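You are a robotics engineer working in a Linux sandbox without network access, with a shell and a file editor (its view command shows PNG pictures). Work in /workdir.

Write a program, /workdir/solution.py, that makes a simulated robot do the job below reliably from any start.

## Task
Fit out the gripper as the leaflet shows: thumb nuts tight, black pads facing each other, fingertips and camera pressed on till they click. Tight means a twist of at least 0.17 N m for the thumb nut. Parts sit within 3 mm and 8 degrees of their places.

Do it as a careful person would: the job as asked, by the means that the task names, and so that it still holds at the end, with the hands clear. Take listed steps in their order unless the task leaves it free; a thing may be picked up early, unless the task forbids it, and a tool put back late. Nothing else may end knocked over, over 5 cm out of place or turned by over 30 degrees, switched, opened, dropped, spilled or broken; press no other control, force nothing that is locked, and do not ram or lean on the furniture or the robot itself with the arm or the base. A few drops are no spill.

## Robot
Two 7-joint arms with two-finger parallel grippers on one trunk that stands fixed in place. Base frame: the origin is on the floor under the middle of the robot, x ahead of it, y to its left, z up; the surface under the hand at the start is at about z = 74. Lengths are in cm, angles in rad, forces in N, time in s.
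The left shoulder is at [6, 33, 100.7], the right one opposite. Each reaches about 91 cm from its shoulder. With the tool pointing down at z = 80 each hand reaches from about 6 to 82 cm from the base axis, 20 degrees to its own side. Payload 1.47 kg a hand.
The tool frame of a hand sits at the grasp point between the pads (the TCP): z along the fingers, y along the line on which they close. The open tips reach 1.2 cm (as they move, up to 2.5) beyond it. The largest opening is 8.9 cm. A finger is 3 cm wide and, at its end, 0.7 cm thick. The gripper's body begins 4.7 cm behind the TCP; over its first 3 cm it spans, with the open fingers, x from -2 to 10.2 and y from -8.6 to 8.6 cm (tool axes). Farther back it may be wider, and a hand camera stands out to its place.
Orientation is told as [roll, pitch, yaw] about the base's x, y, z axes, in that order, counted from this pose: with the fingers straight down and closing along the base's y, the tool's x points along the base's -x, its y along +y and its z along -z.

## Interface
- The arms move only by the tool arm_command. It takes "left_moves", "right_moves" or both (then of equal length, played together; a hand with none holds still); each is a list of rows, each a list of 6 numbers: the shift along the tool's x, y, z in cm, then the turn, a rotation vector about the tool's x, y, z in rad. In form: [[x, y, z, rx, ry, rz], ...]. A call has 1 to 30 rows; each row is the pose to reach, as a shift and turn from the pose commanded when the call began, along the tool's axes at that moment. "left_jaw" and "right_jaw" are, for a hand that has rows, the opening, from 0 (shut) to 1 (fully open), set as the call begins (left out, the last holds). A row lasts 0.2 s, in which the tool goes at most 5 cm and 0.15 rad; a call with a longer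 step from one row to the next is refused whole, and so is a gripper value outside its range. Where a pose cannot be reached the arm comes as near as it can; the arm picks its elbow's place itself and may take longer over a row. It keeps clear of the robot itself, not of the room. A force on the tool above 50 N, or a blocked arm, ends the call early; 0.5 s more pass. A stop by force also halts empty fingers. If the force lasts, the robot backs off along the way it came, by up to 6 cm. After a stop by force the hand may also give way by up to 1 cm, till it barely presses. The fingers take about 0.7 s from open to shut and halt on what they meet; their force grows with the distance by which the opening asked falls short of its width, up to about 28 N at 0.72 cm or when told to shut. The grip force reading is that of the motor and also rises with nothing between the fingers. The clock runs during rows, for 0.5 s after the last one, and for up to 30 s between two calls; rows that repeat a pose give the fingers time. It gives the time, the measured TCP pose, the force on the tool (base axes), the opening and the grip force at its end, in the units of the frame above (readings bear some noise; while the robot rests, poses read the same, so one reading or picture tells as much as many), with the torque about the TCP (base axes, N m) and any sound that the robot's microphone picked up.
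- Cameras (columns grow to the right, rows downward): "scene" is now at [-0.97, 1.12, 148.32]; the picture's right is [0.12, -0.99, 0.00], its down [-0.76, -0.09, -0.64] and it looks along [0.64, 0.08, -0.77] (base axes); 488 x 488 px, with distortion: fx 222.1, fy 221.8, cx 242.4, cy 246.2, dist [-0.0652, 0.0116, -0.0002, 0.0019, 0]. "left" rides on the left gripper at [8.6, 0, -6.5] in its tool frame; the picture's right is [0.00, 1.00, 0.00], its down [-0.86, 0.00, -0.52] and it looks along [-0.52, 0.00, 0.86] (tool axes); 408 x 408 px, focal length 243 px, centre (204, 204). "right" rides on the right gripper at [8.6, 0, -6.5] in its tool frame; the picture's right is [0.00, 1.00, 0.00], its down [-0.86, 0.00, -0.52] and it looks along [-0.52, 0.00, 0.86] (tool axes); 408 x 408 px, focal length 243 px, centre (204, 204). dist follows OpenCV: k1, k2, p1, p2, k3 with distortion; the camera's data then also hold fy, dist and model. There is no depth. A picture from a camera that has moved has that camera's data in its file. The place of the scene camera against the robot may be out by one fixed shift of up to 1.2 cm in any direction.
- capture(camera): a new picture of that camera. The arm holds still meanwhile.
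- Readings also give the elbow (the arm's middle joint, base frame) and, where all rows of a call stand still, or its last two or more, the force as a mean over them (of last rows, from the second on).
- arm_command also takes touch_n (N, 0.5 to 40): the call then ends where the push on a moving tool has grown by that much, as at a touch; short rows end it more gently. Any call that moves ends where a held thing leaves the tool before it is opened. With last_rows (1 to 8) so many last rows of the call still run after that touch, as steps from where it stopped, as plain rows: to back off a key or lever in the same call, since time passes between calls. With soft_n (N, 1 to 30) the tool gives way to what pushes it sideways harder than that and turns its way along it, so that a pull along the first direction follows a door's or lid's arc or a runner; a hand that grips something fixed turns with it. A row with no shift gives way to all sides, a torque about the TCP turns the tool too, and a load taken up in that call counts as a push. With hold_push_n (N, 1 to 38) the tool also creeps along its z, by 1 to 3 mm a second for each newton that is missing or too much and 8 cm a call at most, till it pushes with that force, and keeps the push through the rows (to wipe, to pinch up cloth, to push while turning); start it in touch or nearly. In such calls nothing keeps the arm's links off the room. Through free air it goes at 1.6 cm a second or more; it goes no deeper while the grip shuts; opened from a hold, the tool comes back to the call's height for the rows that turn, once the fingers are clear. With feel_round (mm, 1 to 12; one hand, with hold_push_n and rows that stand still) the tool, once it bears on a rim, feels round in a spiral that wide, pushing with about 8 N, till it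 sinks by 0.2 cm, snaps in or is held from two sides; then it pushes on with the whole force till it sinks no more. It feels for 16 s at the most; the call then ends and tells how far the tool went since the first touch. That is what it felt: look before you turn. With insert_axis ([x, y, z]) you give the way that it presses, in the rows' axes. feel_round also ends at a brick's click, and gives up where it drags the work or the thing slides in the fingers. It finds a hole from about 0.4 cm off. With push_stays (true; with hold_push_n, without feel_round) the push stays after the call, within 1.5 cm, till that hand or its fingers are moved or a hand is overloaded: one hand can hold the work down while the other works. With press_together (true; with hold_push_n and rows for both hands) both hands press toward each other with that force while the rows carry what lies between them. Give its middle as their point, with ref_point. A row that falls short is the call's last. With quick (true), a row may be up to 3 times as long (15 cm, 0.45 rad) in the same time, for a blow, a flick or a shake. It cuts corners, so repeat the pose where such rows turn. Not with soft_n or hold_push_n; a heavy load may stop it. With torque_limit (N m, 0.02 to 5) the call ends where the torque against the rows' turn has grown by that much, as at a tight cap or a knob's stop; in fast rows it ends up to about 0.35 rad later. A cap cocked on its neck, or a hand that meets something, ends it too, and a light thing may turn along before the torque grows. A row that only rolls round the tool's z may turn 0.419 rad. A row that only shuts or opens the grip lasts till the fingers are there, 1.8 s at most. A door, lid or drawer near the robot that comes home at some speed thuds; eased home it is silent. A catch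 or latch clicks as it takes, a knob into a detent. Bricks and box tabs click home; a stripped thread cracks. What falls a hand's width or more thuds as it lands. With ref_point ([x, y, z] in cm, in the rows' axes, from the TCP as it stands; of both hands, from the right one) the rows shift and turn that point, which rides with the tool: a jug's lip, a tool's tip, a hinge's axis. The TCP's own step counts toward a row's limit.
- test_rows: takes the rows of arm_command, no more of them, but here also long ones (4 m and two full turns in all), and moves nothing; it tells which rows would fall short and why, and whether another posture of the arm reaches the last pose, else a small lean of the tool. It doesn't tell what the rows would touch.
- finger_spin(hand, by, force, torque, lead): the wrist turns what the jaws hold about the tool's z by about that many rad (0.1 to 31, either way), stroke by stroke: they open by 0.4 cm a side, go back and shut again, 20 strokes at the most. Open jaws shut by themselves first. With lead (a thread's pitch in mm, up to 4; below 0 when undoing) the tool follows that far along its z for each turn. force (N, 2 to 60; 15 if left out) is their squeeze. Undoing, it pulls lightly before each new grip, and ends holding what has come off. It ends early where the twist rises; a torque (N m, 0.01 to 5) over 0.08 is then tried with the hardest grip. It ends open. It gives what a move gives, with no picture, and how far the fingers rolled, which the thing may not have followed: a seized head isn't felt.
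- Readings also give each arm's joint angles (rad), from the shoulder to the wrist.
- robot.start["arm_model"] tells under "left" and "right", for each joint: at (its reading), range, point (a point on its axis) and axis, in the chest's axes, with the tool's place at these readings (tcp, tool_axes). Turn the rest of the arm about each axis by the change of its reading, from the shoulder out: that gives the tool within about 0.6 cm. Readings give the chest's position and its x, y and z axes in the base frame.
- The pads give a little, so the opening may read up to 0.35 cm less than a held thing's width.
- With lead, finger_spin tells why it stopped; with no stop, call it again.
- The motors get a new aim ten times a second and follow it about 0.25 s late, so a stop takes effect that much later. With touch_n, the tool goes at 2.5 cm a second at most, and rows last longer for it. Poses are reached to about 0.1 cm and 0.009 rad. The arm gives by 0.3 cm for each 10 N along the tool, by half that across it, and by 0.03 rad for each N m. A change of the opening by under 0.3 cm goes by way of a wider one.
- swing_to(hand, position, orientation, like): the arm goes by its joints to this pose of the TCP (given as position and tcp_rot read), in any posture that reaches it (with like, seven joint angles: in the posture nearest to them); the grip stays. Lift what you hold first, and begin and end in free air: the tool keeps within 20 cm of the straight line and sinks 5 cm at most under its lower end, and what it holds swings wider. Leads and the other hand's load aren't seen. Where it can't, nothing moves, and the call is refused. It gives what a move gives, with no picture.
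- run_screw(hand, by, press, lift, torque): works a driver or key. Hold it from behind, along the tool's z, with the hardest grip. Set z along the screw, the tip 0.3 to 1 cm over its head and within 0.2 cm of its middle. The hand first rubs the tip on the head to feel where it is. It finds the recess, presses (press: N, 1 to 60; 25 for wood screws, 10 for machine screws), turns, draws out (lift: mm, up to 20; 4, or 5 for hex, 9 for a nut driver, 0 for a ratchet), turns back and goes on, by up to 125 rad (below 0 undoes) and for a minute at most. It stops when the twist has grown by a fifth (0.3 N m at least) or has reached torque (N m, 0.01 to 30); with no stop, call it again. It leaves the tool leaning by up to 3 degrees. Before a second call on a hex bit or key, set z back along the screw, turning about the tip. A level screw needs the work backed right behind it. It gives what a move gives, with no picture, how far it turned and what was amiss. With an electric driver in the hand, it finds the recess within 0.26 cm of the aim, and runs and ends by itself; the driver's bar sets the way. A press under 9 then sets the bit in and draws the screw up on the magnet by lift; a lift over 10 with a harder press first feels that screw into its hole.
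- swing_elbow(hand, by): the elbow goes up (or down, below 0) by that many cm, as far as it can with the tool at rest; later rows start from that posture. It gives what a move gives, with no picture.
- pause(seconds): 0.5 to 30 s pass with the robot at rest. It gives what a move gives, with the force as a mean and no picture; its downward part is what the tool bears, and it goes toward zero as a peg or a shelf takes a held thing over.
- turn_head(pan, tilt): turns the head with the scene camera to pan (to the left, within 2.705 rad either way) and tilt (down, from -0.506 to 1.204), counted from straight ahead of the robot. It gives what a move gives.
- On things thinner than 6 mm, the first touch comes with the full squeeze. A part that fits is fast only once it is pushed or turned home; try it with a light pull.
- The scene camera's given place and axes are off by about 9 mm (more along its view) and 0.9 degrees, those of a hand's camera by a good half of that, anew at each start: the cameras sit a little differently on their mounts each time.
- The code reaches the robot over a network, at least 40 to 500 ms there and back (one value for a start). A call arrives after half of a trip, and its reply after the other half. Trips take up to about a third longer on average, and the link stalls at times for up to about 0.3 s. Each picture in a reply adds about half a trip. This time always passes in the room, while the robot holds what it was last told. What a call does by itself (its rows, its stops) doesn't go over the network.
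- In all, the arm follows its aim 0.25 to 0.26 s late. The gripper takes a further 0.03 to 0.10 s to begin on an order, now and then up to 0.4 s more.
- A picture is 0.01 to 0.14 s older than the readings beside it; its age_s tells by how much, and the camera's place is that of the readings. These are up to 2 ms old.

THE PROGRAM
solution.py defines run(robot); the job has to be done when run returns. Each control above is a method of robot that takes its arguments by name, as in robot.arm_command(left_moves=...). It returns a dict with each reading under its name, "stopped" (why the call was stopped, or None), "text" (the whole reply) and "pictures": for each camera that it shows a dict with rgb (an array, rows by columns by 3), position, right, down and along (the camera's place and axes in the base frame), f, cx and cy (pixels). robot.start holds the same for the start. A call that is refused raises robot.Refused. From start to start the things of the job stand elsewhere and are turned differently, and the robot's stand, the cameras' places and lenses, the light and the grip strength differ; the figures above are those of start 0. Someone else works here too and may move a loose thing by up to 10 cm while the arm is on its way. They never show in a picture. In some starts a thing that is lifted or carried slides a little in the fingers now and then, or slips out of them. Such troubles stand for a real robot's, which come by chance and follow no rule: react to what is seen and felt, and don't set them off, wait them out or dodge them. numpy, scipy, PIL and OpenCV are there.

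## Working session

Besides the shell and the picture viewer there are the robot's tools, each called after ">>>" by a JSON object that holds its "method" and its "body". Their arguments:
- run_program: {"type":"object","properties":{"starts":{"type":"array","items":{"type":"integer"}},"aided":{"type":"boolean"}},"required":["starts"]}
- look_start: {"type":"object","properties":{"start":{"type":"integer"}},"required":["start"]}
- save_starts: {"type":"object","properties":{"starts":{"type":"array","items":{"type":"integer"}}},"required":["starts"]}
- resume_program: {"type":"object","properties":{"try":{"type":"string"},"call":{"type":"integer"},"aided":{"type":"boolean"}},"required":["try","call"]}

Start 0 reads:
time: 0.0
left_position: [44.36, 13.14, 102.37]
left_tcp_rot: [0.0, 0.0, 0.0]
left_force: [-0.3, 0.1, -0.1]
left_torque: [-0.04, 0.0, 0.01]
left_gripper_width: 8.88
left_finger_force: 0.0
left_joint angles: [1.367, -0.234, -0.808, 2.042, -0.176, 1.267, -2.517]
left_elbow: [9.1, 36.84, 129.9]
right_position: [42.94, -17.24, 104.76]
right_tcp_rot: [0.0, 0.0, 0.0]
right_force: [-0.2, 0.0, -0.6]
right_torque: [-0.01, 0.01, 0.01]
right_gripper_width: 8.89
right_finger_force: 0.1
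right_joint angles: [0.864, -0.288, -0.401, 2.08, -0.115, 1.328, -2.635]
right_elbow: [5.13, -37.21, 130.34]
chest position: [-0.0, -0.02, 100.69]
chest axes: [[1.0, 0.0, 0.0], [0.0, 1.0, 0.0], [0.0, 0.0, 1.0]]
head pan, tilt: [0.12, 0.871]
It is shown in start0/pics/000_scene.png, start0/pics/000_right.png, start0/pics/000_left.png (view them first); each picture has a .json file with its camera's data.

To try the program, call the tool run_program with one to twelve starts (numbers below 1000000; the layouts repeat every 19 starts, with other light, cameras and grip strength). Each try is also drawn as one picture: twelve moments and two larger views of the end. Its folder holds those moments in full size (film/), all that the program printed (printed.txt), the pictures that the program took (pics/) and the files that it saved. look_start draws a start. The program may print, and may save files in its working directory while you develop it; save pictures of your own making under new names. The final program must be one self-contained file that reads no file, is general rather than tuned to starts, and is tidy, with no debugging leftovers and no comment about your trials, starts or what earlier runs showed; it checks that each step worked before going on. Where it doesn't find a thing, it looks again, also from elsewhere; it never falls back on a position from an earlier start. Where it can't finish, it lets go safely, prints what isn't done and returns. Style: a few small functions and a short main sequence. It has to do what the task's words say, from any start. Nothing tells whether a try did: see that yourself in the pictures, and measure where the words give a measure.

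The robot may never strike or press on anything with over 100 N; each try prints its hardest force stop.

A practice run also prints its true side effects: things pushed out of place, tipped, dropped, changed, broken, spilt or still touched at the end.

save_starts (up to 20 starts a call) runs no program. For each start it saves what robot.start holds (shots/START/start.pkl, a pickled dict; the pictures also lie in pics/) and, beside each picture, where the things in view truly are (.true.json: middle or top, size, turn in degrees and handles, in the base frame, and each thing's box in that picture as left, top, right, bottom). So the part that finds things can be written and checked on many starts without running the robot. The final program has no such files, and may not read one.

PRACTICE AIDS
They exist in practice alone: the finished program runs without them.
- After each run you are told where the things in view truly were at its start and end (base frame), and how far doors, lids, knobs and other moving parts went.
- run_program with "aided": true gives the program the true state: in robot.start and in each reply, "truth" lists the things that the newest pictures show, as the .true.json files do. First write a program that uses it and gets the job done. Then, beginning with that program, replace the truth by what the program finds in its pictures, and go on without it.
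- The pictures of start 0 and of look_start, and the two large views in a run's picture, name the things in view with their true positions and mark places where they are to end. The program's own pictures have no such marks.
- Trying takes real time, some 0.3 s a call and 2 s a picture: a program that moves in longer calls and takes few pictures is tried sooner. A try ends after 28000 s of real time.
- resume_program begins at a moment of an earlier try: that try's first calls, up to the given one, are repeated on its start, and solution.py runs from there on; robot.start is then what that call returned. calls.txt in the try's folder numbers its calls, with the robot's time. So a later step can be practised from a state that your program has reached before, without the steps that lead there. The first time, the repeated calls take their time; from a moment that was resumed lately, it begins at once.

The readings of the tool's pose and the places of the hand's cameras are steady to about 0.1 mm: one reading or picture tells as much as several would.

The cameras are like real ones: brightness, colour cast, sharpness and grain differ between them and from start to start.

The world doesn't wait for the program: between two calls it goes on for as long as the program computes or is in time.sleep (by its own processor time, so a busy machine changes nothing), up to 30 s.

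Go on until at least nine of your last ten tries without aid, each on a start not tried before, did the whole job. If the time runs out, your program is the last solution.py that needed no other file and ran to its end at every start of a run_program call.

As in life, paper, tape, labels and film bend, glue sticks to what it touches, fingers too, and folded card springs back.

```bash
cd /workdir; ls -laR . | head -50; cat start0/pics/*.json; nproc; python3 -c "import cv2, scipy, numpy; print(cv2.__version__, scipy.__version__, numpy.__version__)"
```

```text
.:
total 16
drwxr-xr-x  4 agent agent 4096 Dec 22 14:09 .
drwxr-xr-x 22 root  root  4096 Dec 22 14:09 ..
drwxr-xr-x  2 agent agent 4096 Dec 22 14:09 pics
drwxr-xr-x  3 agent agent 4096 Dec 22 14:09 start0

./pics:
total 8
drwxr-xr-x 2 agent agent 4096 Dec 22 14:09 .
drwxr-xr-x 4 agent agent 4096 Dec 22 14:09 ..

./start0:
total 12
drwxr-xr-x 3 agent agent 4096 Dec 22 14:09 .
drwxr-xr-x 4 agent agent 4096 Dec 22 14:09 ..
drwxr-xr-x 2 agent agent 4096 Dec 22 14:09 pics

./start0/pics:
total 684
drwxr-xr-x 2 agent agent   4096 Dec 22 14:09 .
drwxr-xr-x 3 agent agent   4096 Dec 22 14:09 ..
-rw-r--r-- 1 agent agent    194 Jan  1  1970 000_left.json
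-rw-r--r-- 1 agent agent 198783 Jan  1  1970 000_left.png
-rw-r--r-- 1 agent agent    195 Jan  1  1970 000_right.json
-rw-r--r-- 1 agent agent 193838 Jan  1  1970 000_right.png
-rw-r--r-- 1 agent agent    273 Jan  1  1970 000_scene.json
-rw-r--r-- 1 agent agent 278633 Jan  1  1970 000_scene.png
{"position": [35.77, 13.03, 108.85], "right": [0.0001, 1.0, -0.0019], "down": [0.8567, 0.0009, 0.5158], "along": [0.5158, -0.0017, -0.8567], "f": 242.7, "cx": 204.0, "cy": 204.0, "age_s": 0.026}{"position": [34.21, -17.24, 111.31], "right": [-0.0002, 1.0, -0.0016], "down": [0.8567, 0.001, 0.5157], "along": [0.5157, -0.0013, -0.8567], "f": 242.7, "cx": 204.0, "cy": 204.0, "age_s": 0.034}{"position": [-0.97, 1.12, 148.32], "right": [0.1202, -0.9927, 0.0], "down": [-0.7598, -0.092, -0.6436], "along": [0.6389, 0.0774, -0.7654], "f": 222.1, "cx": 242.4, "cy": 246.2, "fy": 221.8, "dist": [-0.0652, 0.0116, -0.0002, 0.0019, 0], "model": "radial", "age_s": 0.034}2
4.12.0 1.16.1 2.3.5
```

View /workdir/start0/pics/000_scene.png

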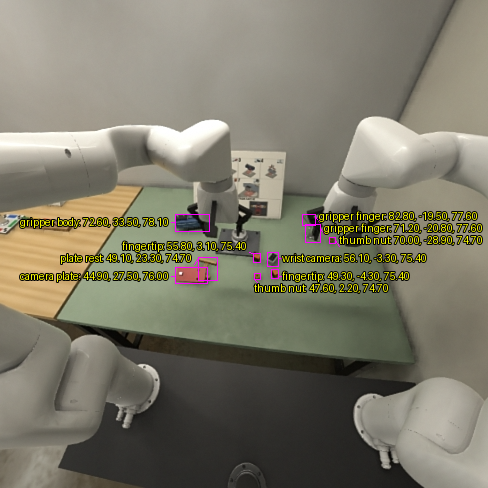

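View /workdir/start0/pics/000_right.png

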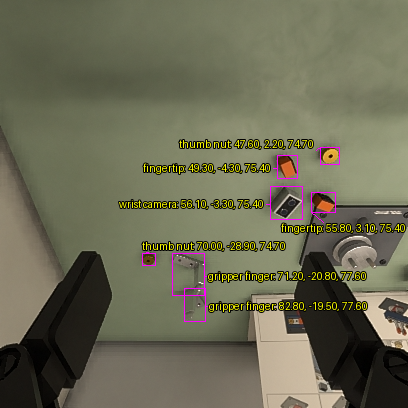

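View /workdir/start0/pics/000_left.png

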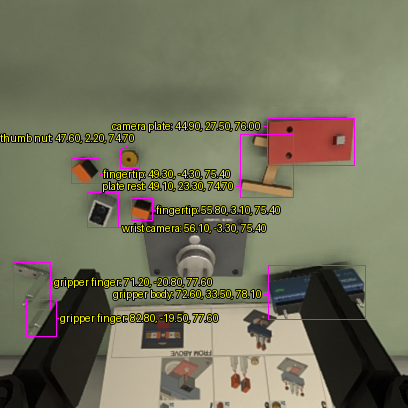

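>>> {"method": "save_starts", "body": {"starts": [0,1,2,3,4,5,6,7,8,9,10,11,12,13,14,15,16,17,18]}}

```text
shots/0: start.pkl, pics/000_scene.true.json, pics/000_right.true.json, pics/000_left.true.json
shots/1: start.pkl, pics/000_scene.true.json, pics/000_right.true.json, pics/000_left.true.json
shots/2: start.pkl, pics/000_scene.true.json, pics/000_right.true.json, pics/000_left.true.json
shots/3: start.pkl, pics/000_scene.true.json, pics/000_right.true.json, pics/000_left.true.json
shots/4: start.pkl, pics/000_scene.true.json, pics/000_right.true.json, pics/000_left.true.json
shots/5: start.pkl, pics/000_scene.true.json, pics/000_right.true.json, pics/000_left.true.json
shots/6: start.pkl, pics/000_scene.true.json, pics/000_right.true.json, pics/000_left.true.json
shots/7: start.pkl, pics/000_scene.true.json, pics/000_right.true.json, pics/000_left.true.json
shots/8: start.pkl, pics/000_scene.true.json, pics/000_right.true.json, pics/000_left.true.json
shots/9: start.pkl, pics/000_scene.true.json, pics/000_right.true.json, pics/000_left.true.json
shots/10: start.pkl, pics/000_scene.true.json, pics/000_right.true.json, pics/000_left.true.json
shots/11: start.pkl, pics/000_scene.true.json, pics/000_right.true.json, pics/000_left.true.json
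shots/12: start.pkl, pics/000_scene.true.json, pics/000_right.true.json, pics/000_left.true.json
shots/13: start.pkl, pics/000_scene.true.json, pics/000_right.true.json, pics/000_left.true.json
shots/14: start.pkl, pics/000_scene.true.json, pics/000_right.true.json, pics/000_left.true.json
shots/15: start.pkl, pics/000_scene.true.json, pics/000_right.true.json, pics/000_left.true.json
shots/16: start.pkl, pics/000_scene.true.json, pics/000_right.true.json, pics/000_left.true.json
shots/17: start.pkl, pics/000_scene.true.json, pics/000_right.true.json, pics/000_left.true.json
shots/18: start.pkl, pics/000_scene.true.json, pics/000_right.true.json, pics/000_left.true.json
```

>>> {"method": "look_start", "body": {"start": 1}}

```text
time: 0.0
left_position: [43.53, 15.74, 103.74]
left_tcp_rot: [0.0, 0.0, 0.0]
left_force: [-1.0, -0.4, -0.5]
left_torque: [-0.03, 0.0, 0.02]
left_gripper_width: 8.86
left_finger_force: 0.0
left_joint angles: [0.801, -0.237, -0.332, 2.073, -0.079, 1.293, -2.641]
left_elbow: [5.92, 35.95, 130.58]
right_position: [36.5, -14.2, 110.24]
right_tcp_rot: [0.0, 0.0, 0.0]
right_force: [-0.3, -0.4, 0.1]
right_torque: [-0.04, 0.0, 0.02]
right_gripper_width: 8.87
right_finger_force: 0.0
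right_joint angles: [0.689, -0.4, -0.106, 2.042, -0.042, 1.497, -2.546]
right_elbow: [1.52, -37.57, 129.9]
chest position: [-0.01, -0.01, 100.7]
chest axes: [[1.0, 0.0, 0.0], [0.0, 1.0, 0.0], [0.0, 0.0, 1.0]]
head pan, tilt: [-0.023, 0.853]
pictures: runs/002_start1/pics/000_scene.png, runs/002_start1/pics/000_right.png, runs/002_start1/pics/000_left.png
```

```bash
cd /workdir; ls -R shots/0 runs; for f in shots/0/pics/*.true.json; do echo $f; cat $f; echo; done; python3 -c "
import pickle
d=pickle.load(open('shots/0/start.pkl','rb'))
for k,v in d.items():
    if k!='pictures': print(k, v)
print(d['pictures']['left'].keys())
"
```

```text
runs:
002_start1

runs/002_start1:
pics

runs/002_start1/pics:
000_left.json
000_left.png
000_right.json
000_right.png
000_scene.json
000_scene.png

shots/0:
pics
start.pkl

shots/0/pics:
000_left.json
000_left.png
000_left.true.json
000_right.json
000_right.png
000_right.true.json
000_scene.json
000_scene.png
000_scene.true.json
shots/0/pics/000_left.true.json
{"time_s": 0.0, "things": [{"name": "camera plate", "centre": [44.9, 27.5, 76.0], "size": [5.6, 11.6, 1.6], "yaw": -177.0, "tilt": 18, "foot_top_z": [74.0, 78.0], "box": [267, 118, 354, 165]}, {"name": "gripper body", "centre": [72.6, 33.5, 78.1], "size": [16.0, 5.0, 8.3], "yaw": 104.0, "tilt": 0, "foot_top_z": [74.0, 82.3], "box": [268, 265, 365, 319]}, {"name": "gripper finger", "centre": [82.8, -19.5, 77.6], "size": [6.2, 2.2, 7.3], "yaw": 25.0, "tilt": 0, "foot_top_z": [74.0, 81.3], "box": [26, 299, 56, 336]}, {"name": "gripper finger", "centre": [71.2, -20.8, 77.6], "size": [6.2, 2.2, 7.3], "yaw": -115.0, "tilt": 0, "foot_top_z": [74.0, 81.3], "box": [13, 262, 50, 309]}, {"name": "thumb nut", "centre": [47.6, 2.2, 74.7], "size": [2.4, 2.4, 1.4], "yaw": 117.0, "tilt": 0, "foot_top_z":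 [74.0, 75.4], "box": [120, 149, 139, 168]}, {"name": "fingertip", "centre": [49.3, -4.3, 75.4], "size": [1.9, 2.6, 2.8], "yaw": -63.0, "tilt": 0, "foot_top_z": [74.0, 76.8], "box": [71, 158, 99, 183]}, {"name": "thumb nut", "centre": [70.0, -28.9, 74.7], "size": [2.4, 2.4, 1.4], "yaw": 51.0, "tilt": 0, "foot_top_z": [74.0, 75.4]}, {"name": "fingertip", "centre": [55.8, 3.1, 75.4], "size": [1.9, 2.6, 2.8], "yaw": -21.0, "tilt": 0, "foot_top_z": [74.0, 76.8], "box": [131, 198, 152, 220]}, {"name": "wrist camera", "centre": [56.1, -3.3, 75.4], "size": [4.4, 3.0, 2.8], "yaw": -29.0, "tilt": 0, "foot_top_z": [74.0, 76.8], "box": [87, 192, 118, 227]}, {"name": "plate rest", "centre": [49.1, 23.3, 74.7], "size": [8.0, 8.2, 1.4], "yaw": -100.0, "tilt": 0, "foot_top_z": [74.0, 75.4], "box": [240, 134, 293, 197]}]}
shots/0/pics/000_right.true.json
{"time_s": 0.0, "things": [{"name": "camera plate", "centre": [44.9, 27.5, 76.0], "size": [5.6, 11.6, 1.6], "yaw": -177.0, "tilt": 18, "foot_top_z": [74.0, 78.0]}, {"name": "gripper body", "centre": [72.6, 33.5, 78.1], "size": [16.0, 5.0, 8.3], "yaw": 104.0, "tilt": 0, "foot_top_z": [74.0, 82.3]}, {"name": "gripper finger", "centre": [82.8, -19.5, 77.6], "size": [6.2, 2.2, 7.3], "yaw": 25.0, "tilt": 0, "foot_top_z": [74.0, 81.3], "box": [184, 288, 205, 321]}, {"name": "gripper finger", "centre": [71.2, -20.8, 77.6], "size": [6.2, 2.2, 7.3], "yaw": -115.0, "tilt": 0, "foot_top_z": [74.0, 81.3], "box": [172, 253, 204, 295]}, {"name": "thumb nut", "centre": [47.6, 2.2, 74.7], "size": [2.4, 2.4, 1.4], "yaw": 117.0, "tilt": 0, "foot_top_z": [74.0, 75.4], "box": [320, 147, 339, 164]}, {"name": "fingertip", "centre": [49.3, -4.3, 75.4], "size": [1.9, 2.6, 2.8], "yaw": -63.0, "tilt": 0, "foot_top_z": [74.0, 76.8], "box": [277, 155, 297, 178]},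 {"name": "thumb nut", "centre": [70.0, -28.9, 74.7], "size": [2.4, 2.4, 1.4], "yaw": 51.0, "tilt": 0, "foot_top_z": [74.0, 75.4], "box": [142, 253, 155, 265]}, {"name": "fingertip", "centre": [55.8, 3.1, 75.4], "size": [1.9, 2.6, 2.8], "yaw": -21.0, "tilt": 0, "foot_top_z": [74.0, 76.8], "box": [311, 192, 335, 212]}, {"name": "wrist camera", "centre": [56.1, -3.3, 75.4], "size": [4.4, 3.0, 2.8], "yaw": -29.0, "tilt": 0, "foot_top_z": [74.0, 76.8], "box": [270, 186, 302, 219]}, {"name": "plate rest", "centre": [49.1, 23.3, 74.7], "size": [8.0, 8.2, 1.4], "yaw": -100.0, "tilt": 0, "foot_top_z": [74.0, 75.4]}]}
shots/0/pics/000_scene.true.json
{"time_s": 0.0, "things": [{"name": "camera plate", "centre": [44.9, 27.5, 76.0], "size": [5.6, 11.6, 1.6], "yaw": -177.0, "tilt": 18, "foot_top_z": [74.0, 78.0], "box": [175, 267, 207, 283]}, {"name": "gripper body", "centre": [72.6, 33.5, 78.1], "size": [16.0, 5.0, 8.3], "yaw": 104.0, "tilt": 0, "foot_top_z": [74.0, 82.3], "box": [175, 214, 209, 231]}, {"name": "gripper finger", "centre": [82.8, -19.5, 77.6], "size": [6.2, 2.2, 7.3], "yaw": 25.0, "tilt": 0, "foot_top_z": [74.0, 81.3], "box": [302, 214, 315, 225]}, {"name": "gripper finger", "centre": [71.2, -20.8, 77.6], "size": [6.2, 2.2, 7.3], "yaw": -115.0, "tilt": 0, "foot_top_z": [74.0, 81.3], "box": [305, 224, 320, 242]}, {"name": "thumb nut", "centre": [47.6, 2.2, 74.7], "size": [2.4, 2.4, 1.4], "yaw": 117.0, "tilt": 0, "foot_top_z": [74.0, 75.4], "box": [254, 273, 260, 279]}, {"name": "fingertip", "centre": [49.3, -4.3, 75.4], "size": [1.9, 2.6, 2.8], "yaw": -63.0, "tilt": 0, "foot_top_z": [74.0, 76.8], "box": [271, 269, 278, 278]}, {"name": "thumb nut", "centre": [70.0, -28.9, 74.7], "size": [2.4, 2.4, 1.4], "yaw": 51.0, "tilt": 0, "foot_top_z": [74.0, 75.4], "box": [329,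 237, 335, 243]}, {"name": "fingertip", "centre": [55.8, 3.1, 75.4], "size": [1.9, 2.6, 2.8], "yaw": -21.0, "tilt": 0, "foot_top_z": [74.0, 76.8], "box": [253, 253, 260, 262]}, {"name": "wrist camera", "centre": [56.1, -3.3, 75.4], "size": [4.4, 3.0, 2.8], "yaw": -29.0, "tilt": 0, "foot_top_z": [74.0, 76.8], "box": [267, 252, 278, 266]}, {"name": "plate rest", "centre": [49.1, 23.3, 74.7], "size": [8.0, 8.2, 1.4], "yaw": -100.0, "tilt": 0, "foot_top_z": [74.0, 75.4], "box": [198, 257, 217, 280]}]}
stopped None
text time: 0.0
left_position: [44.36, 13.14, 102.37]
left_tcp_rot: [0.0, 0.0, 0.0]
left_force: [-0.3, 0.1, -0.1]
left_torque: [-0.04, 0.0, 0.01]
left_gripper_width: 8.88
left_finger_force: 0.0
left_joint angles: [1.367, -0.234, -0.808, 2.042, -0.176, 1.267, -2.517]
left_elbow: [9.1, 36.84, 129.9]
right_position: [42.94, -17.24, 104.76]
right_tcp_rot: [0.0, 0.0, 0.0]
right_force: [-0.2, 0.0, -0.6]
right_torque: [-0.01, 0.01, 0.01]
right_gripper_width: 8.89
right_finger_force: 0.1
right_joint angles: [0.864, -0.288, -0.401, 2.08, -0.115, 1.328, -2.635]
right_elbow: [5.13, -37.21, 130.34]
chest position: [-0.0, -0.02, 100.69]
chest axes: [[1.0, 0.0, 0.0], [0.0, 1.0, 0.0], [0.0, 0.0, 1.0]]
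head pan, tilt: [0.12, 0.871]
time 0.0
left_position [44.36, 13.14, 102.37]
left_tcp_rot [0.0, 0.0, 0.0]
left_force [-0.3, 0.1, -0.1]
left_torque [-0.04, 0.0, 0.01]
left_gripper_width 8.88
left_finger_force 0.0
left_joint angles [1.367, -0.234, -0.808, 2.042, -0.176, 1.267, -2.517]
left_elbow [9.1, 36.84, 129.9]
right_position [42.94, -17.24, 104.76]
right_tcp_rot [0.0, 0.0, 0.0]
right_force [-0.2, 0.0, -0.6]
right_torque [-0.01, 0.01, 0.01]
right_gripper_width 8.89
right_finger_force 0.1
right_joint angles [0.864, -0.288, -0.401, 2.08, -0.115, 1.328, -2.635]
right_elbow [5.13, -37.21, 130.34]
chest position [-0.0, -0.02, 100.69]
chest axes [[1.0, 0.0, 0.0], [0.0, 1.0, 0.0], [0.0, 0.0, 1.0]]
head pan, tilt [0.12, 0.871]
arm_model {'left': {'at': [1.36659, -0.233, -0.80879, 2.04221, -0.17593, 1.26641, -2.51694], 'range': [[-3.05433, 3.05433], [-2.02458, 2.05949], [-3.05433, 3.05433], [-0.05236, 3.15905], [-3.05433, 3.05433], [-1.65806, 3.10669], [-3.05433, 3.05433]], 'point': [[6.0, 33.0, 0.0], [6.0, 33.0, 0.0], [4.63, 39.63, 28.51], [9.06, 36.94, 29.34], [38.21, 17.59, 26.36], [38.21, 17.59, 26.36], [44.38, 13.15, 16.66]], 'axis': [[0.0, 0.0, -1.0], [0.9792, 0.2027, 0.0], [0.0468, -0.2262, -0.973], [0.5333, 0.8293, -0.1671], [-0.7738, 0.558, 0.2998], [0.5849, 0.8111, -0.0002], [0.0001, 0.0001, 1.0]], 'slides': [False, False, False, False, False, False, False], 'tcp': [44.38, 13.15, 1.68], 'tool_axes': [[-1.0, 0.0, 0.0001], [0.0, 1.0, -0.0001], [-0.0001, -0.0001, -1.0]]}, 'right': {'at': [0.86464, -0.2885, -0.40177, 2.08113, -0.11484, 1.32872, -2.63597], 'range': [[-3.05433, 3.05433], [-2.02458, 2.05949], [-3.05433, 3.05433], [-0.05236, 3.15905], [-3.05433, 3.05433], [-1.65806, 3.10669], [-3.05433, 3.05433]], 'point': [[6.0, -33.0, 0.0], [6.0, -33.0, 0.0], [0.59, -39.34,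 28.09], [5.16, -37.15, 29.46], [36.3, -20.93, 28.73], [36.3, -20.93, 28.73], [42.95, -17.25, 19.03]], 'axis': [[0.0, 0.0, 1.0], [-0.7608, 0.6489, 0.0], [-0.1846, -0.2165, 0.9587], [-0.457, 0.8825, 0.1112], [0.8494, 0.4701, -0.2397], [-0.4842, 0.8749, 0.0], [0.0, 0.0, -1.0]], 'slides': [False, False, False, False, False, False, False], 'tcp': [42.95, -17.25, 4.05], 'tool_axes': [[-1.0, 0.0001, 0.0], [0.0001, 1.0, 0.0], [0.0, 0.0, -1.0]]}}
dict_keys(['position', 'right', 'down', 'along', 'f', 'cx', 'cy', 'age_s', 'rgb'])
```

View /workdir/runs/002_start1/pics/000_scene.png

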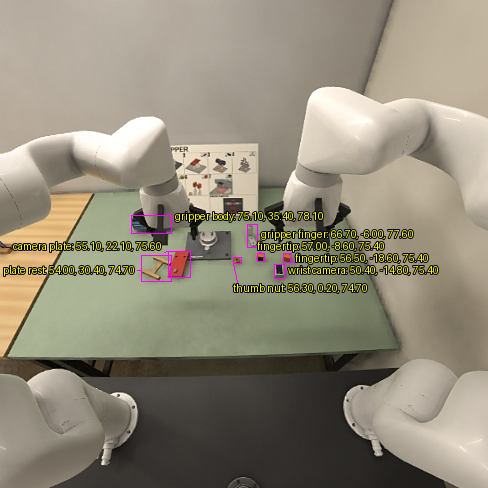

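```bash
cd /workdir; mkdir -p tmp; cat > tmp/m.py <<'E'
import pickle, json, cv2, numpy as np
ims=[]
for s in range(19):
    d=pickle.load(open(f'shots/{s}/start.pkl','rb'))
    im=d['pictures']['scene']['rgb'][130:330,100:400]
    im=cv2.resize(im,None,fx=1.5,fy=1.5,interpolation=cv2.INTER_CUBIC)
    cv2.putText(im,str(s),(5,20),0,0.7,(255,0,0),2)
    ims.append(im)
    seen={}
    for c in ['scene','left','right']:
        for t in json.load(open(f'shots/{s}/pics/000_{c}.true.json'))['things']:
            seen[(t['name'],tuple(t['centre']))]=t
    print(s, d['left_position'], d['right_position'], d['head pan, tilt'])
    for k in sorted(seen): t=seen[k]; print('   ',t['name'],t['centre'],t['size'],t['yaw'],t['tilt'],t['foot_top_z'])
ims.append(ims[0]*0)
M=np.vstack([np.hstack(ims[i*4:i*4+4]) for i in range(5)])
cv2.imwrite('tmp/m.png',M[...,::-1])
E
python3 tmp/m.py
```

```text
0 [44.36, 13.14, 102.37] [42.94, -17.24, 104.76] [0.12, 0.871]
    camera plate [44.9, 27.5, 76.0] [5.6, 11.6, 1.6] -177.0 18 [74.0, 78.0]
    fingertip [49.3, -4.3, 75.4] [1.9, 2.6, 2.8] -63.0 0 [74.0, 76.8]
    fingertip [55.8, 3.1, 75.4] [1.9, 2.6, 2.8] -21.0 0 [74.0, 76.8]
    gripper body [72.6, 33.5, 78.1] [16.0, 5.0, 8.3] 104.0 0 [74.0, 82.3]
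    gripper finger [71.2, -20.8, 77.6] [6.2, 2.2, 7.3] -115.0 0 [74.0, 81.3]
    gripper finger [82.8, -19.5, 77.6] [6.2, 2.2, 7.3] 25.0 0 [74.0, 81.3]
    plate rest [49.1, 23.3, 74.7] [8.0, 8.2, 1.4] -100.0 0 [74.0, 75.4]
    thumb nut [47.6, 2.2, 74.7] [2.4, 2.4, 1.4] 117.0 0 [74.0, 75.4]
    thumb nut [70.0, -28.9, 74.7] [2.4, 2.4, 1.4] 51.0 0 [74.0, 75.4]
    wrist camera [56.1, -3.3, 75.4] [4.4, 3.0, 2.8] -29.0 0 [74.0, 76.8]
1 [43.53, 15.74, 103.74] [36.5, -14.2, 110.24] [-0.023, 0.853]
    camera plate [55.1, 22.1, 75.6] [5.6, 11.6, 1.6] -98.0 10 [74.0, 77.2]
    fingertip [56.5, -18.6, 75.4] [1.9, 2.6, 2.8] 162.0 0 [74.0, 76.8]
    fingertip [57.0, -8.6, 75.4] [1.9, 2.6, 2.8] -10.0 0 [74.0, 76.8]
    gripper body [75.1, 35.4, 78.1] [16.0, 5.0, 8.3] -91.0 0 [74.0, 82.3]
    gripper finger [66.7, -6.0, 77.6] [6.2, 2.2, 7.3] -165.0 0 [74.0, 81.3]
    gripper finger [76.4, 22.3, 77.6] [6.2, 2.2, 7.3] -91.0 0 [74.0, 81.3]
    plate rest [54.0, 30.4, 74.7] [8.0, 8.2, 1.4] -117.0 0 [74.0, 75.4]
    thumb nut [56.3, 0.2, 74.7] [2.4, 2.4, 1.4] -100.0 0 [74.0, 75.4]
    thumb nut [71.3, -17.2, 74.7] [2.4, 2.4, 1.4] -11.0 0 [74.0, 75.4]
    wrist camera [50.4, -14.8, 75.4] [4.4, 3.0, 2.8] 176.0 0 [74.0, 76.8]
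2 [43.47, 15.87, 102.86] [42.16, -19.12, 107.57] [0.023, 0.883]
    camera plate [72.0, -6.5, 75.5] [5.6, 11.6, 1.6] 176.0 6 [74.0, 77.0]
    fingertip [51.4, -2.9, 75.4] [1.9, 2.6, 2.8] -170.0 0 [74.0, 76.8]
    fingertip [76.4, -29.5, 75.4] [1.9, 2.6, 2.8] -118.0 0 [74.0, 76.8]
    gripper body [75.1, 34.7, 78.1] [16.0, 5.0, 8.3] 96.0 0 [74.0, 82.3]
    gripper finger [57.4, 3.2, 77.6] [6.2, 2.2, 7.3] 178.0 0 [74.0, 81.3]
    gripper finger [60.9, -20.0, 77.6] [6.2, 2.2, 7.3] 108.0 0 [74.0, 81.3]
    plate rest [63.8, 23.5, 74.7] [8.0, 8.2, 1.4] -90.0 0 [74.0, 75.4]
    thumb nut [57.3, 12.5, 74.7] [2.4, 2.4, 1.4] -123.0 0 [74.0, 75.4]
    thumb nut [76.2, -15.7, 74.7] [2.4, 2.4, 1.4] 12.0 0 [74.0, 75.4]
    wrist camera [44.6, -7.0, 75.4] [4.4, 3.0, 2.8] -96.0 0 [74.0, 76.8]
3 [42.6, 18.07, 105.02] [46.3, -27.48, 101.83] [-0.01, 0.787]
    camera plate [48.8, 0.0, 74.8] [5.6, 11.6, 1.6] 40.0 0 [74.0, 75.6]
    fingertip [64.4, -14.0, 75.4] [1.9, 2.6, 2.8] -25.0 0 [74.0, 76.8]
    fingertip [77.3, 6.5, 75.4] [1.9, 2.6, 2.8] 165.0 0 [74.0, 76.8]
    gripper body [72.2, 28.2, 78.1] [16.0, 5.0, 8.3] 46.0 0 [74.0, 82.3]
    gripper finger [51.4, -28.1, 77.6] [6.2, 2.2, 7.3] -34.0 0 [74.0, 81.3]
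    gripper finger [62.9, -21.7, 77.6] [6.2, 2.2, 7.3] -169.0 0 [74.0, 81.3]
    plate rest [58.8, 23.5, 74.7] [8.0, 8.2, 1.4] -90.0 0 [74.0, 75.4]
    thumb nut [57.7, -7.9, 74.7] [2.4, 2.4, 1.4] -8.0 0 [74.0, 75.4]
    thumb nut [78.0, 12.4, 74.7] [2.4, 2.4, 1.4] -21.0 0 [74.0, 75.4]
    wrist camera [67.5, -6.0, 75.4] [4.4, 3.0, 2.8] 160.0 0 [74.0, 76.8]
4 [40.96, 21.57, 110.04] [44.12, -13.99, 101.28] [0.035, 0.888]
    camera plate [60.5, 28.8, 76.2] [5.6, 11.6, 1.6] -170.0 0 [75.4, 77.0]
    fingertip [45.4, -18.4, 75.4] [1.9, 2.6, 2.8] 86.0 0 [74.0, 76.8]
    fingertip [73.4, -6.3, 75.4] [1.9, 2.6, 2.8] -132.0 0 [74.0, 76.8]
    gripper body [50.7, 8.5, 78.1] [16.0, 5.0, 8.3] -160.0 0 [74.0, 82.3]
    gripper finger [73.1, -21.9, 77.6] [6.2, 2.2, 7.3] -70.0 0 [74.0, 81.3]
    gripper finger [75.3, 12.2, 77.6] [6.2, 2.2, 7.3] -180.0 0 [74.0, 81.3]
    plate rest [61.2, 27.6, 74.7] [8.0, 8.2, 1.4] -65.0 0 [74.0, 75.4]
    thumb nut [53.8, -5.2, 74.7] [2.4, 2.4, 1.4] -14.0 0 [74.0, 75.4]
    thumb nut [73.2, 20.5, 74.7] [2.4, 2.4, 1.4] 30.0 0 [74.0, 75.4]
    wrist camera [61.5, -4.2, 75.4] [4.4, 3.0, 2.8] 17.0 0 [74.0, 76.8]
5 [40.44, 22.5, 105.97] [44.43, -12.94, 102.5] [0.077, 0.974]
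    camera plate [46.7, 20.2, 74.8] [5.6, 11.6, 1.6] 77.0 0 [74.0, 75.6]
    fingertip [49.0, -1.8, 75.4] [1.9, 2.6, 2.8] -17.0 0 [74.0, 76.8]
    fingertip [58.2, -4.3, 75.4] [1.9, 2.6, 2.8] 52.0 0 [74.0, 76.8]
    gripper body [70.9, 32.9, 78.1] [16.0, 5.0, 8.3] 58.0 0 [74.0, 82.3]
    gripper finger [58.6, -15.2, 77.6] [6.2, 2.2, 7.3] 40.0 0 [74.0, 81.3]
    gripper finger [65.9, -2.8, 77.6] [6.2, 2.2, 7.3] -135.0 0 [74.0, 81.3]
    plate rest [58.8, 28.5, 74.7] [8.0, 8.2, 1.4] -90.0 0 [74.0, 75.4]
    thumb nut [46.5, -27.9, 74.7] [2.4, 2.4, 1.4] -90.0 0 [74.0, 75.4]
    thumb nut [72.4, 21.6, 74.7] [2.4, 2.4, 1.4] -113.0 0 [74.0, 75.4]
    wrist camera [74.1, 5.8, 75.4] [4.4, 3.0, 2.8] -114.0 0 [74.0, 76.8]
6 [34.93, 17.66, 109.98] [42.38, -18.65, 103.47] [0.007, 0.908]
    camera plate [47.0, 24.1, 75.7] [5.6, 11.6, 1.6] 15.0 9 [74.0, 77.4]
    fingertip [65.5, -8.1, 75.4] [1.9, 2.6, 2.8] -170.0 0 [74.0, 76.8]
    fingertip [74.4, -29.0, 75.4] [1.9, 2.6, 2.8] -39.0 0 [74.0, 76.8]
    gripper body [72.7, 23.1, 78.1] [16.0, 5.0, 8.3] -113.0 0 [74.0, 82.3]
    gripper finger [49.4, 3.9, 77.6] [6.2, 2.2, 7.3] -83.0 0 [74.0, 81.3]
    gripper finger [53.9, -11.3, 77.6] [6.2, 2.2, 7.3] 23.0 0 [74.0, 81.3]
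    plate rest [49.3, 15.5, 74.7] [8.0, 8.2, 1.4] -106.0 0 [74.0, 75.4]
    thumb nut [66.6, -15.8, 74.7] [2.4, 2.4, 1.4] -67.0 0 [74.0, 75.4]
    thumb nut [76.2, -2.5, 74.7] [2.4, 2.4, 1.4] -179.0 0 [74.0, 75.4]
    wrist camera [39.4, -1.7, 75.4] [4.4, 3.0, 2.8] 47.0 0 [74.0, 76.8]
7 [43.74, 15.02, 101.55] [42.0, -19.37, 104.17] [0.005, 0.831]
    camera plate [50.3, 20.2, 75.9] [5.6, 11.6, 1.6] 178.0 11 [74.0, 77.9]
    fingertip [46.6, 9.5, 75.4] [1.9, 2.6, 2.8] -177.0 0 [74.0, 76.8]
    fingertip [75.3, 14.9, 75.4] [1.9, 2.6, 2.8] -7.0 0 [74.0, 76.8]
    gripper body [69.4, 25.4, 78.1] [16.0, 5.0, 8.3] -87.0 0 [74.0, 82.3]
    gripper finger [59.6, -7.1, 77.6] [6.2, 2.2, 7.3] 109.0 0 [74.0, 81.3]
    gripper finger [65.9, -1.5, 77.6] [6.2, 2.2, 7.3] -116.0 0 [74.0, 81.3]
    plate rest [50.2, 26.7, 74.7] [8.0, 8.2, 1.4] -56.0 0 [74.0, 75.4]
    thumb nut [42.6, -9.7, 74.7] [2.4, 2.4, 1.4] -99.0 0 [74.0, 75.4]
    thumb nut [69.0, -31.8, 74.7] [2.4, 2.4, 1.4] -3.0 0 [74.0, 75.4]
    wrist camera [70.1, -16.5, 75.4] [4.4, 3.0, 2.8] 73.0 0 [74.0, 76.8]
8 [41.01, 21.45, 108.81] [37.43, -11.54, 109.43] [-0.098, 0.873]
    camera plate [54.0, 22.6, 75.8] [5.6, 11.6, 1.6] -115.0 9 [74.0, 77.7]
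    fingertip [57.8, -15.2, 75.4] [1.9, 2.6, 2.8] -52.0 0 [74.0, 76.8]
    fingertip [61.3, -42.0, 75.4] [1.9, 2.6, 2.8] 106.0 0 [74.0, 76.8]
    gripper body [76.6, 22.0, 78.1] [16.0, 5.0, 8.3] 71.0 0 [74.0, 82.3]
    gripper finger [64.7, -16.8, 77.6] [6.2, 2.2, 7.3] -49.0 0 [74.0, 81.3]
    gripper finger [68.3, -34.3, 77.6] [6.2, 2.2, 7.3] -118.0 0 [74.0, 81.3]
    plate rest [60.7, 21.7, 74.7] [8.0, 8.2, 1.4] -78.0 0 [74.0, 75.4]
    thumb nut [57.4, 13.1, 74.7] [2.4, 2.4, 1.4] -115.0 0 [74.0, 75.4]
    thumb nut [65.5, -8.7, 74.7] [2.4, 2.4, 1.4] 41.0 0 [74.0, 75.4]
    wrist camera [59.7, -4.4, 75.4] [4.4, 3.0, 2.8] 51.0 0 [74.0, 76.8]
9 [42.6, 18.09, 103.88] [42.85, -17.48, 106.79] [-0.047, 0.974]
    camera plate [63.9, 22.2, 76.2] [5.6, 11.6, 1.6] 148.0 0 [75.4, 77.0]
    fingertip [51.0, -9.4, 75.4] [1.9, 2.6, 2.8] -110.0 0 [74.0, 76.8]
    fingertip [73.9, 4.4, 75.4] [1.9, 2.6, 2.8] 122.0 0 [74.0, 76.8]
    gripper body [74.5, 18.3, 78.1] [16.0, 5.0, 8.3] 96.0 0 [74.0, 82.3]
    gripper finger [60.0, -27.3, 77.6] [6.2, 2.2, 7.3] -82.0 0 [74.0, 81.3]
    gripper finger [69.0, -10.7, 77.6] [6.2, 2.2, 7.3] -34.0 0 [74.0, 81.3]
    plate rest [62.0, 23.0, 74.7] [8.0, 8.2, 1.4] -91.0 0 [74.0, 75.4]
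    thumb nut [54.9, 7.6, 74.7] [2.4, 2.4, 1.4] 94.0 0 [74.0, 75.4]
    thumb nut [77.3, -17.9, 74.7] [2.4, 2.4, 1.4] -28.0 0 [74.0, 75.4]
    wrist camera [46.1, -2.3, 75.4] [4.4, 3.0, 2.8] 90.0 0 [74.0, 76.8]
10 [44.77, 11.75, 104.58] [45.06, -25.25, 101.07] [-0.07, 0.958]
    camera plate [49.9, 18.8, 76.0] [5.6, 11.6, 1.6] -70.0 11 [74.0, 77.9]
    fingertip [49.6, -15.1, 75.4] [1.9, 2.6, 2.8] -163.0 0 [74.0, 76.8]
    fingertip [71.9, -21.7, 75.4] [1.9, 2.6, 2.8] -132.0 0 [74.0, 76.8]
    gripper body [69.1, 23.1, 78.1] [16.0, 5.0, 8.3] -93.0 0 [74.0, 82.3]
    gripper finger [56.4, -24.0, 77.6] [6.2, 2.2, 7.3] -102.0 0 [74.0, 81.3]
    gripper finger [64.8, -18.6, 77.6] [6.2, 2.2, 7.3] 60.0 0 [74.0, 81.3]
    plate rest [55.4, 18.3, 74.7] [8.0, 8.2, 1.4] -91.0 0 [74.0, 75.4]
    thumb nut [52.8, 0.2, 74.7] [2.4, 2.4, 1.4] -7.0 0 [74.0, 75.4]
    thumb nut [59.5, -42.2, 74.7] [2.4, 2.4, 1.4] -71.0 0 [74.0, 75.4]
    wrist camera [57.8, -14.8, 75.4] [4.4, 3.0, 2.8] 166.0 0 [74.0, 76.8]
11 [42.81, 17.58, 104.8] [43.46, -15.92, 102.38] [0.07, 0.888]
    camera plate [55.0, 21.6, 75.9] [5.6, 11.6, 1.6] 60.0 13 [74.0, 77.8]
    fingertip [73.8, 14.5, 75.4] [1.9, 2.6, 2.8] -47.0 0 [74.0, 76.8]
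    fingertip [74.2, -24.2, 75.4] [1.9, 2.6, 2.8] 116.0 0 [74.0, 76.8]
    gripper body [70.3, 27.5, 78.1] [16.0, 5.0, 8.3] -75.0 0 [74.0, 82.3]
    gripper finger [39.9, -6.5, 77.6] [6.2, 2.2, 7.3] -108.0 0 [74.0, 81.3]
    gripper finger [65.6, -22.8, 77.6] [6.2, 2.2, 7.3] 22.0 0 [74.0, 81.3]
    plate rest [58.8, 28.5, 74.7] [8.0, 8.2, 1.4] -90.0 0 [74.0, 75.4]
    thumb nut [50.0, -10.4, 74.7] [2.4, 2.4, 1.4] 122.0 0 [74.0, 75.4]
    thumb nut [50.3, -1.8, 74.7] [2.4, 2.4, 1.4] 73.0 0 [74.0, 75.4]
    wrist camera [54.2, 10.9, 75.4] [4.4, 3.0, 2.8] -80.0 0 [74.0, 76.8]
12 [37.47, 11.33, 110.91] [41.79, -19.91, 101.11] [0.047, 0.806]
    camera plate [64.0, 23.7, 76.2] [5.6, 11.6, 1.6] -89.0 0 [75.4, 77.0]
    fingertip [47.0, 10.3, 75.4] [1.9, 2.6, 2.8] -143.0 0 [74.0, 76.8]
    fingertip [53.8, 9.1, 75.4] [1.9, 2.6, 2.8] -72.0 0 [74.0, 76.8]
    gripper body [74.9, 34.9, 78.1] [16.0, 5.0, 8.3] -90.0 0 [74.0, 82.3]
    gripper finger [66.0, -15.8, 77.6] [6.2, 2.2, 7.3] 75.0 0 [74.0, 81.3]
    gripper finger [72.4, -6.8, 77.6] [6.2, 2.2, 7.3] 139.0 0 [74.0, 81.3]
    thumb nut [61.3, -33.0, 74.7] [2.4, 2.4, 1.4] -5.0 0 [74.0, 75.4]
    thumb nut [86.1, -26.6, 74.7] [2.4, 2.4, 1.4] -50.0 0 [74.0, 75.4]
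    wrist camera [58.4, -13.1, 75.4] [4.4, 3.0, 2.8] -96.0 0 [74.0, 76.8]
13 [35.9, 15.65, 109.66] [41.74, -19.94, 101.91] [0.124, 0.881]
    camera plate [48.7, 24.2, 74.8] [5.6, 11.6, 1.6] 164.0 0 [74.0, 75.6]
    fingertip [54.7, 2.9, 75.4] [1.9, 2.6, 2.8] 99.0 0 [74.0, 76.8]
    fingertip [74.5, -22.6, 75.4] [1.9, 2.6, 2.8] 37.0 0 [74.0, 76.8]
    gripper body [62.4, 41.8, 78.1] [16.0, 5.0, 8.3] -155.0 0 [74.0, 82.3]
    gripper finger [45.9, -4.5, 77.6] [6.2, 2.2, 7.3] 87.0 0 [74.0, 81.3]
    gripper finger [59.7, -2.3, 77.6] [6.2, 2.2, 7.3] -163.0 0 [74.0, 81.3]
    plate rest [60.7, 27.8, 74.7] [8.0, 8.2, 1.4] -130.0 0 [74.0, 75.4]
    thumb nut [43.4, 12.3, 74.7] [2.4, 2.4, 1.4] 180.0 0 [74.0, 75.4]
    thumb nut [58.7, -17.5, 74.7] [2.4, 2.4, 1.4] 97.0 0 [74.0, 75.4]
    wrist camera [68.8, -11.7, 75.4] [4.4, 3.0, 2.8] -37.0 0 [74.0, 76.8]
14 [45.43, 20.1, 104.32] [44.51, -21.9, 101.04] [0.173, 0.867]
    camera plate [68.0, 26.7, 76.1] [5.6, 11.6, 1.6] -104.0 12 [74.0, 78.3]
    fingertip [61.1, -5.6, 75.4] [1.9, 2.6, 2.8] 121.0 0 [74.0, 76.8]
    fingertip [78.8, -3.6, 75.4] [1.9, 2.6, 2.8] 23.0 0 [74.0, 76.8]
    gripper body [80.7, 24.7, 78.1] [16.0, 5.0, 8.3] -100.0 0 [74.0, 82.3]
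    gripper finger [69.2, -11.2, 77.6] [6.2, 2.2, 7.3] -102.0 0 [74.0, 81.3]
    gripper finger [70.3, -22.0, 77.6] [6.2, 2.2, 7.3] 152.0 0 [74.0, 81.3]
    plate rest [64.5, 29.7, 74.7] [8.0, 8.2, 1.4] -119.0 0 [74.0, 75.4]
    thumb nut [50.7, 13.4, 74.7] [2.4, 2.4, 1.4] 80.0 0 [74.0, 75.4]
    thumb nut [53.1, 5.6, 74.7] [2.4, 2.4, 1.4] -113.0 0 [74.0, 75.4]
    wrist camera [45.7, -20.1, 75.4] [4.4, 3.0, 2.8] 12.0 0 [74.0, 76.8]
15 [41.24, 21.02, 109.32] [47.85, -23.74, 100.38] [0.119, 0.759]
    camera plate [59.9, 32.8, 75.6] [5.6, 11.6, 1.6] 177.0 10 [74.0, 77.2]
    fingertip [55.8, 11.8, 75.4] [1.9, 2.6, 2.8] -95.0 0 [74.0, 76.8]
    fingertip [55.8, 17.3, 75.4] [1.9, 2.6, 2.8] -99.0 0 [74.0, 76.8]
    gripper body [73.2, 29.5, 78.1] [16.0, 5.0, 8.3] 104.0 0 [74.0, 82.3]
    gripper finger [56.4, -18.4, 77.6] [6.2, 2.2, 7.3] 171.0 0 [74.0, 81.3]
    gripper finger [57.9, -28.9, 77.6] [6.2, 2.2, 7.3] -132.0 0 [74.0, 81.3]
    plate rest [60.4, 26.8, 74.7] [8.0, 8.2, 1.4] -82.0 0 [74.0, 75.4]
    thumb nut [67.3, -1.6, 74.7] [2.4, 2.4, 1.4] 150.0 0 [74.0, 75.4]
    thumb nut [68.0, -6.6, 74.7] [2.4, 2.4, 1.4] 121.0 0 [74.0, 75.4]
    wrist camera [60.8, -8.2, 75.4] [4.4, 3.0, 2.8] 77.0 0 [74.0, 76.8]
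16 [42.96, 17.24, 101.64] [41.67, -20.16, 105.25] [0.03, 0.892]
    camera plate [51.1, 20.2, 74.8] [5.6, 11.6, 1.6] -178.0 0 [74.0, 75.6]
    fingertip [46.8, -24.1, 75.4] [1.9, 2.6, 2.8] 157.0 0 [74.0, 76.8]
    fingertip [52.9, -7.4, 75.4] [1.9, 2.6, 2.8] 24.0 0 [74.0, 76.8]
    gripper body [68.9, 30.3, 78.1] [16.0, 5.0, 8.3] -160.0 0 [74.0, 82.3]
    gripper finger [57.3, -29.8, 77.6] [6.2, 2.2, 7.3] -76.0 0 [74.0, 81.3]
    gripper finger [71.6, -13.0, 77.6] [6.2, 2.2, 7.3] 95.0 0 [74.0, 81.3]
    plate rest [58.8, 18.5, 74.7] [8.0, 8.2, 1.4] -90.0 0 [74.0, 75.4]
    thumb nut [56.0, 6.6, 74.7] [2.4, 2.4, 1.4] 111.0 0 [74.0, 75.4]
    thumb nut [64.7, -13.5, 74.7] [2.4, 2.4, 1.4] -42.0 0 [74.0, 75.4]
    wrist camera [44.7, -12.2, 75.4] [4.4, 3.0, 2.8] -38.0 0 [74.0, 76.8]
17 [41.62, 20.24, 105.01] [44.43, -12.97, 105.42] [0.133, 0.859]
    camera plate [48.2, 31.6, 75.7] [5.6, 11.6, 1.6] 40.0 10 [74.0, 77.5]
    fingertip [62.9, 0.0, 75.4] [1.9, 2.6, 2.8] 44.0 0 [74.0, 76.8]
    fingertip [80.1, -17.8, 75.4] [1.9, 2.6, 2.8] 104.0 0 [74.0, 76.8]
    gripper body [72.0, 33.0, 78.1] [16.0, 5.0, 8.3] -90.0 0 [74.0, 82.3]
    gripper finger [49.8, -5.0, 77.6] [6.2, 2.2, 7.3] 20.0 0 [74.0, 81.3]
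    gripper finger [71.8, -1.0, 77.6] [6.2, 2.2, 7.3] -109.0 0 [74.0, 81.3]
    plate rest [48.0, 24.0, 74.7] [8.0, 8.2, 1.4] -66.0 0 [74.0, 75.4]
    thumb nut [48.5, 9.9, 74.7] [2.4, 2.4, 1.4] 54.0 0 [74.0, 75.4]
    thumb nut [66.4, -12.7, 74.7] [2.4, 2.4, 1.4] 156.0 0 [74.0, 75.4]
    wrist camera [59.4, -18.8, 75.4] [4.4, 3.0, 2.8] 28.0 0 [74.0, 76.8]
18 [36.44, 14.3, 107.83] [41.22, -21.02, 108.26] [0.098, 0.709]
    camera plate [52.0, 4.4, 75.3] [5.6, 11.6, 1.6] -97.0 5 [74.0, 76.7]
    fingertip [44.0, 14.8, 75.4] [1.9, 2.6, 2.8] -84.0 0 [74.0, 76.8]
    fingertip [50.2, -5.8, 75.4] [1.9, 2.6, 2.8] 66.0 0 [74.0, 76.8]
    gripper body [65.2, 32.9, 78.1] [16.0, 5.0, 8.3] -4.0 0 [74.0, 82.3]
    gripper finger [60.1, -23.1, 77.6] [6.2, 2.2, 7.3] 127.0 0 [74.0, 81.3]
    gripper finger [93.5, -22.8, 77.6] [6.2, 2.2, 7.3] 20.0 0 [74.0, 81.3]
    plate rest [58.8, 18.5, 74.7] [8.0, 8.2, 1.4] -90.0 0 [74.0, 75.4]
    thumb nut [66.5, -11.4, 74.7] [2.4, 2.4, 1.4] 128.0 0 [74.0, 75.4]
    thumb nut [69.3, 13.3, 74.7] [2.4, 2.4, 1.4] 101.0 0 [74.0, 75.4]
    wrist camera [73.3, -14.7, 75.4] [4.4, 3.0, 2.8] -80.0 0 [74.0, 76.8]
```

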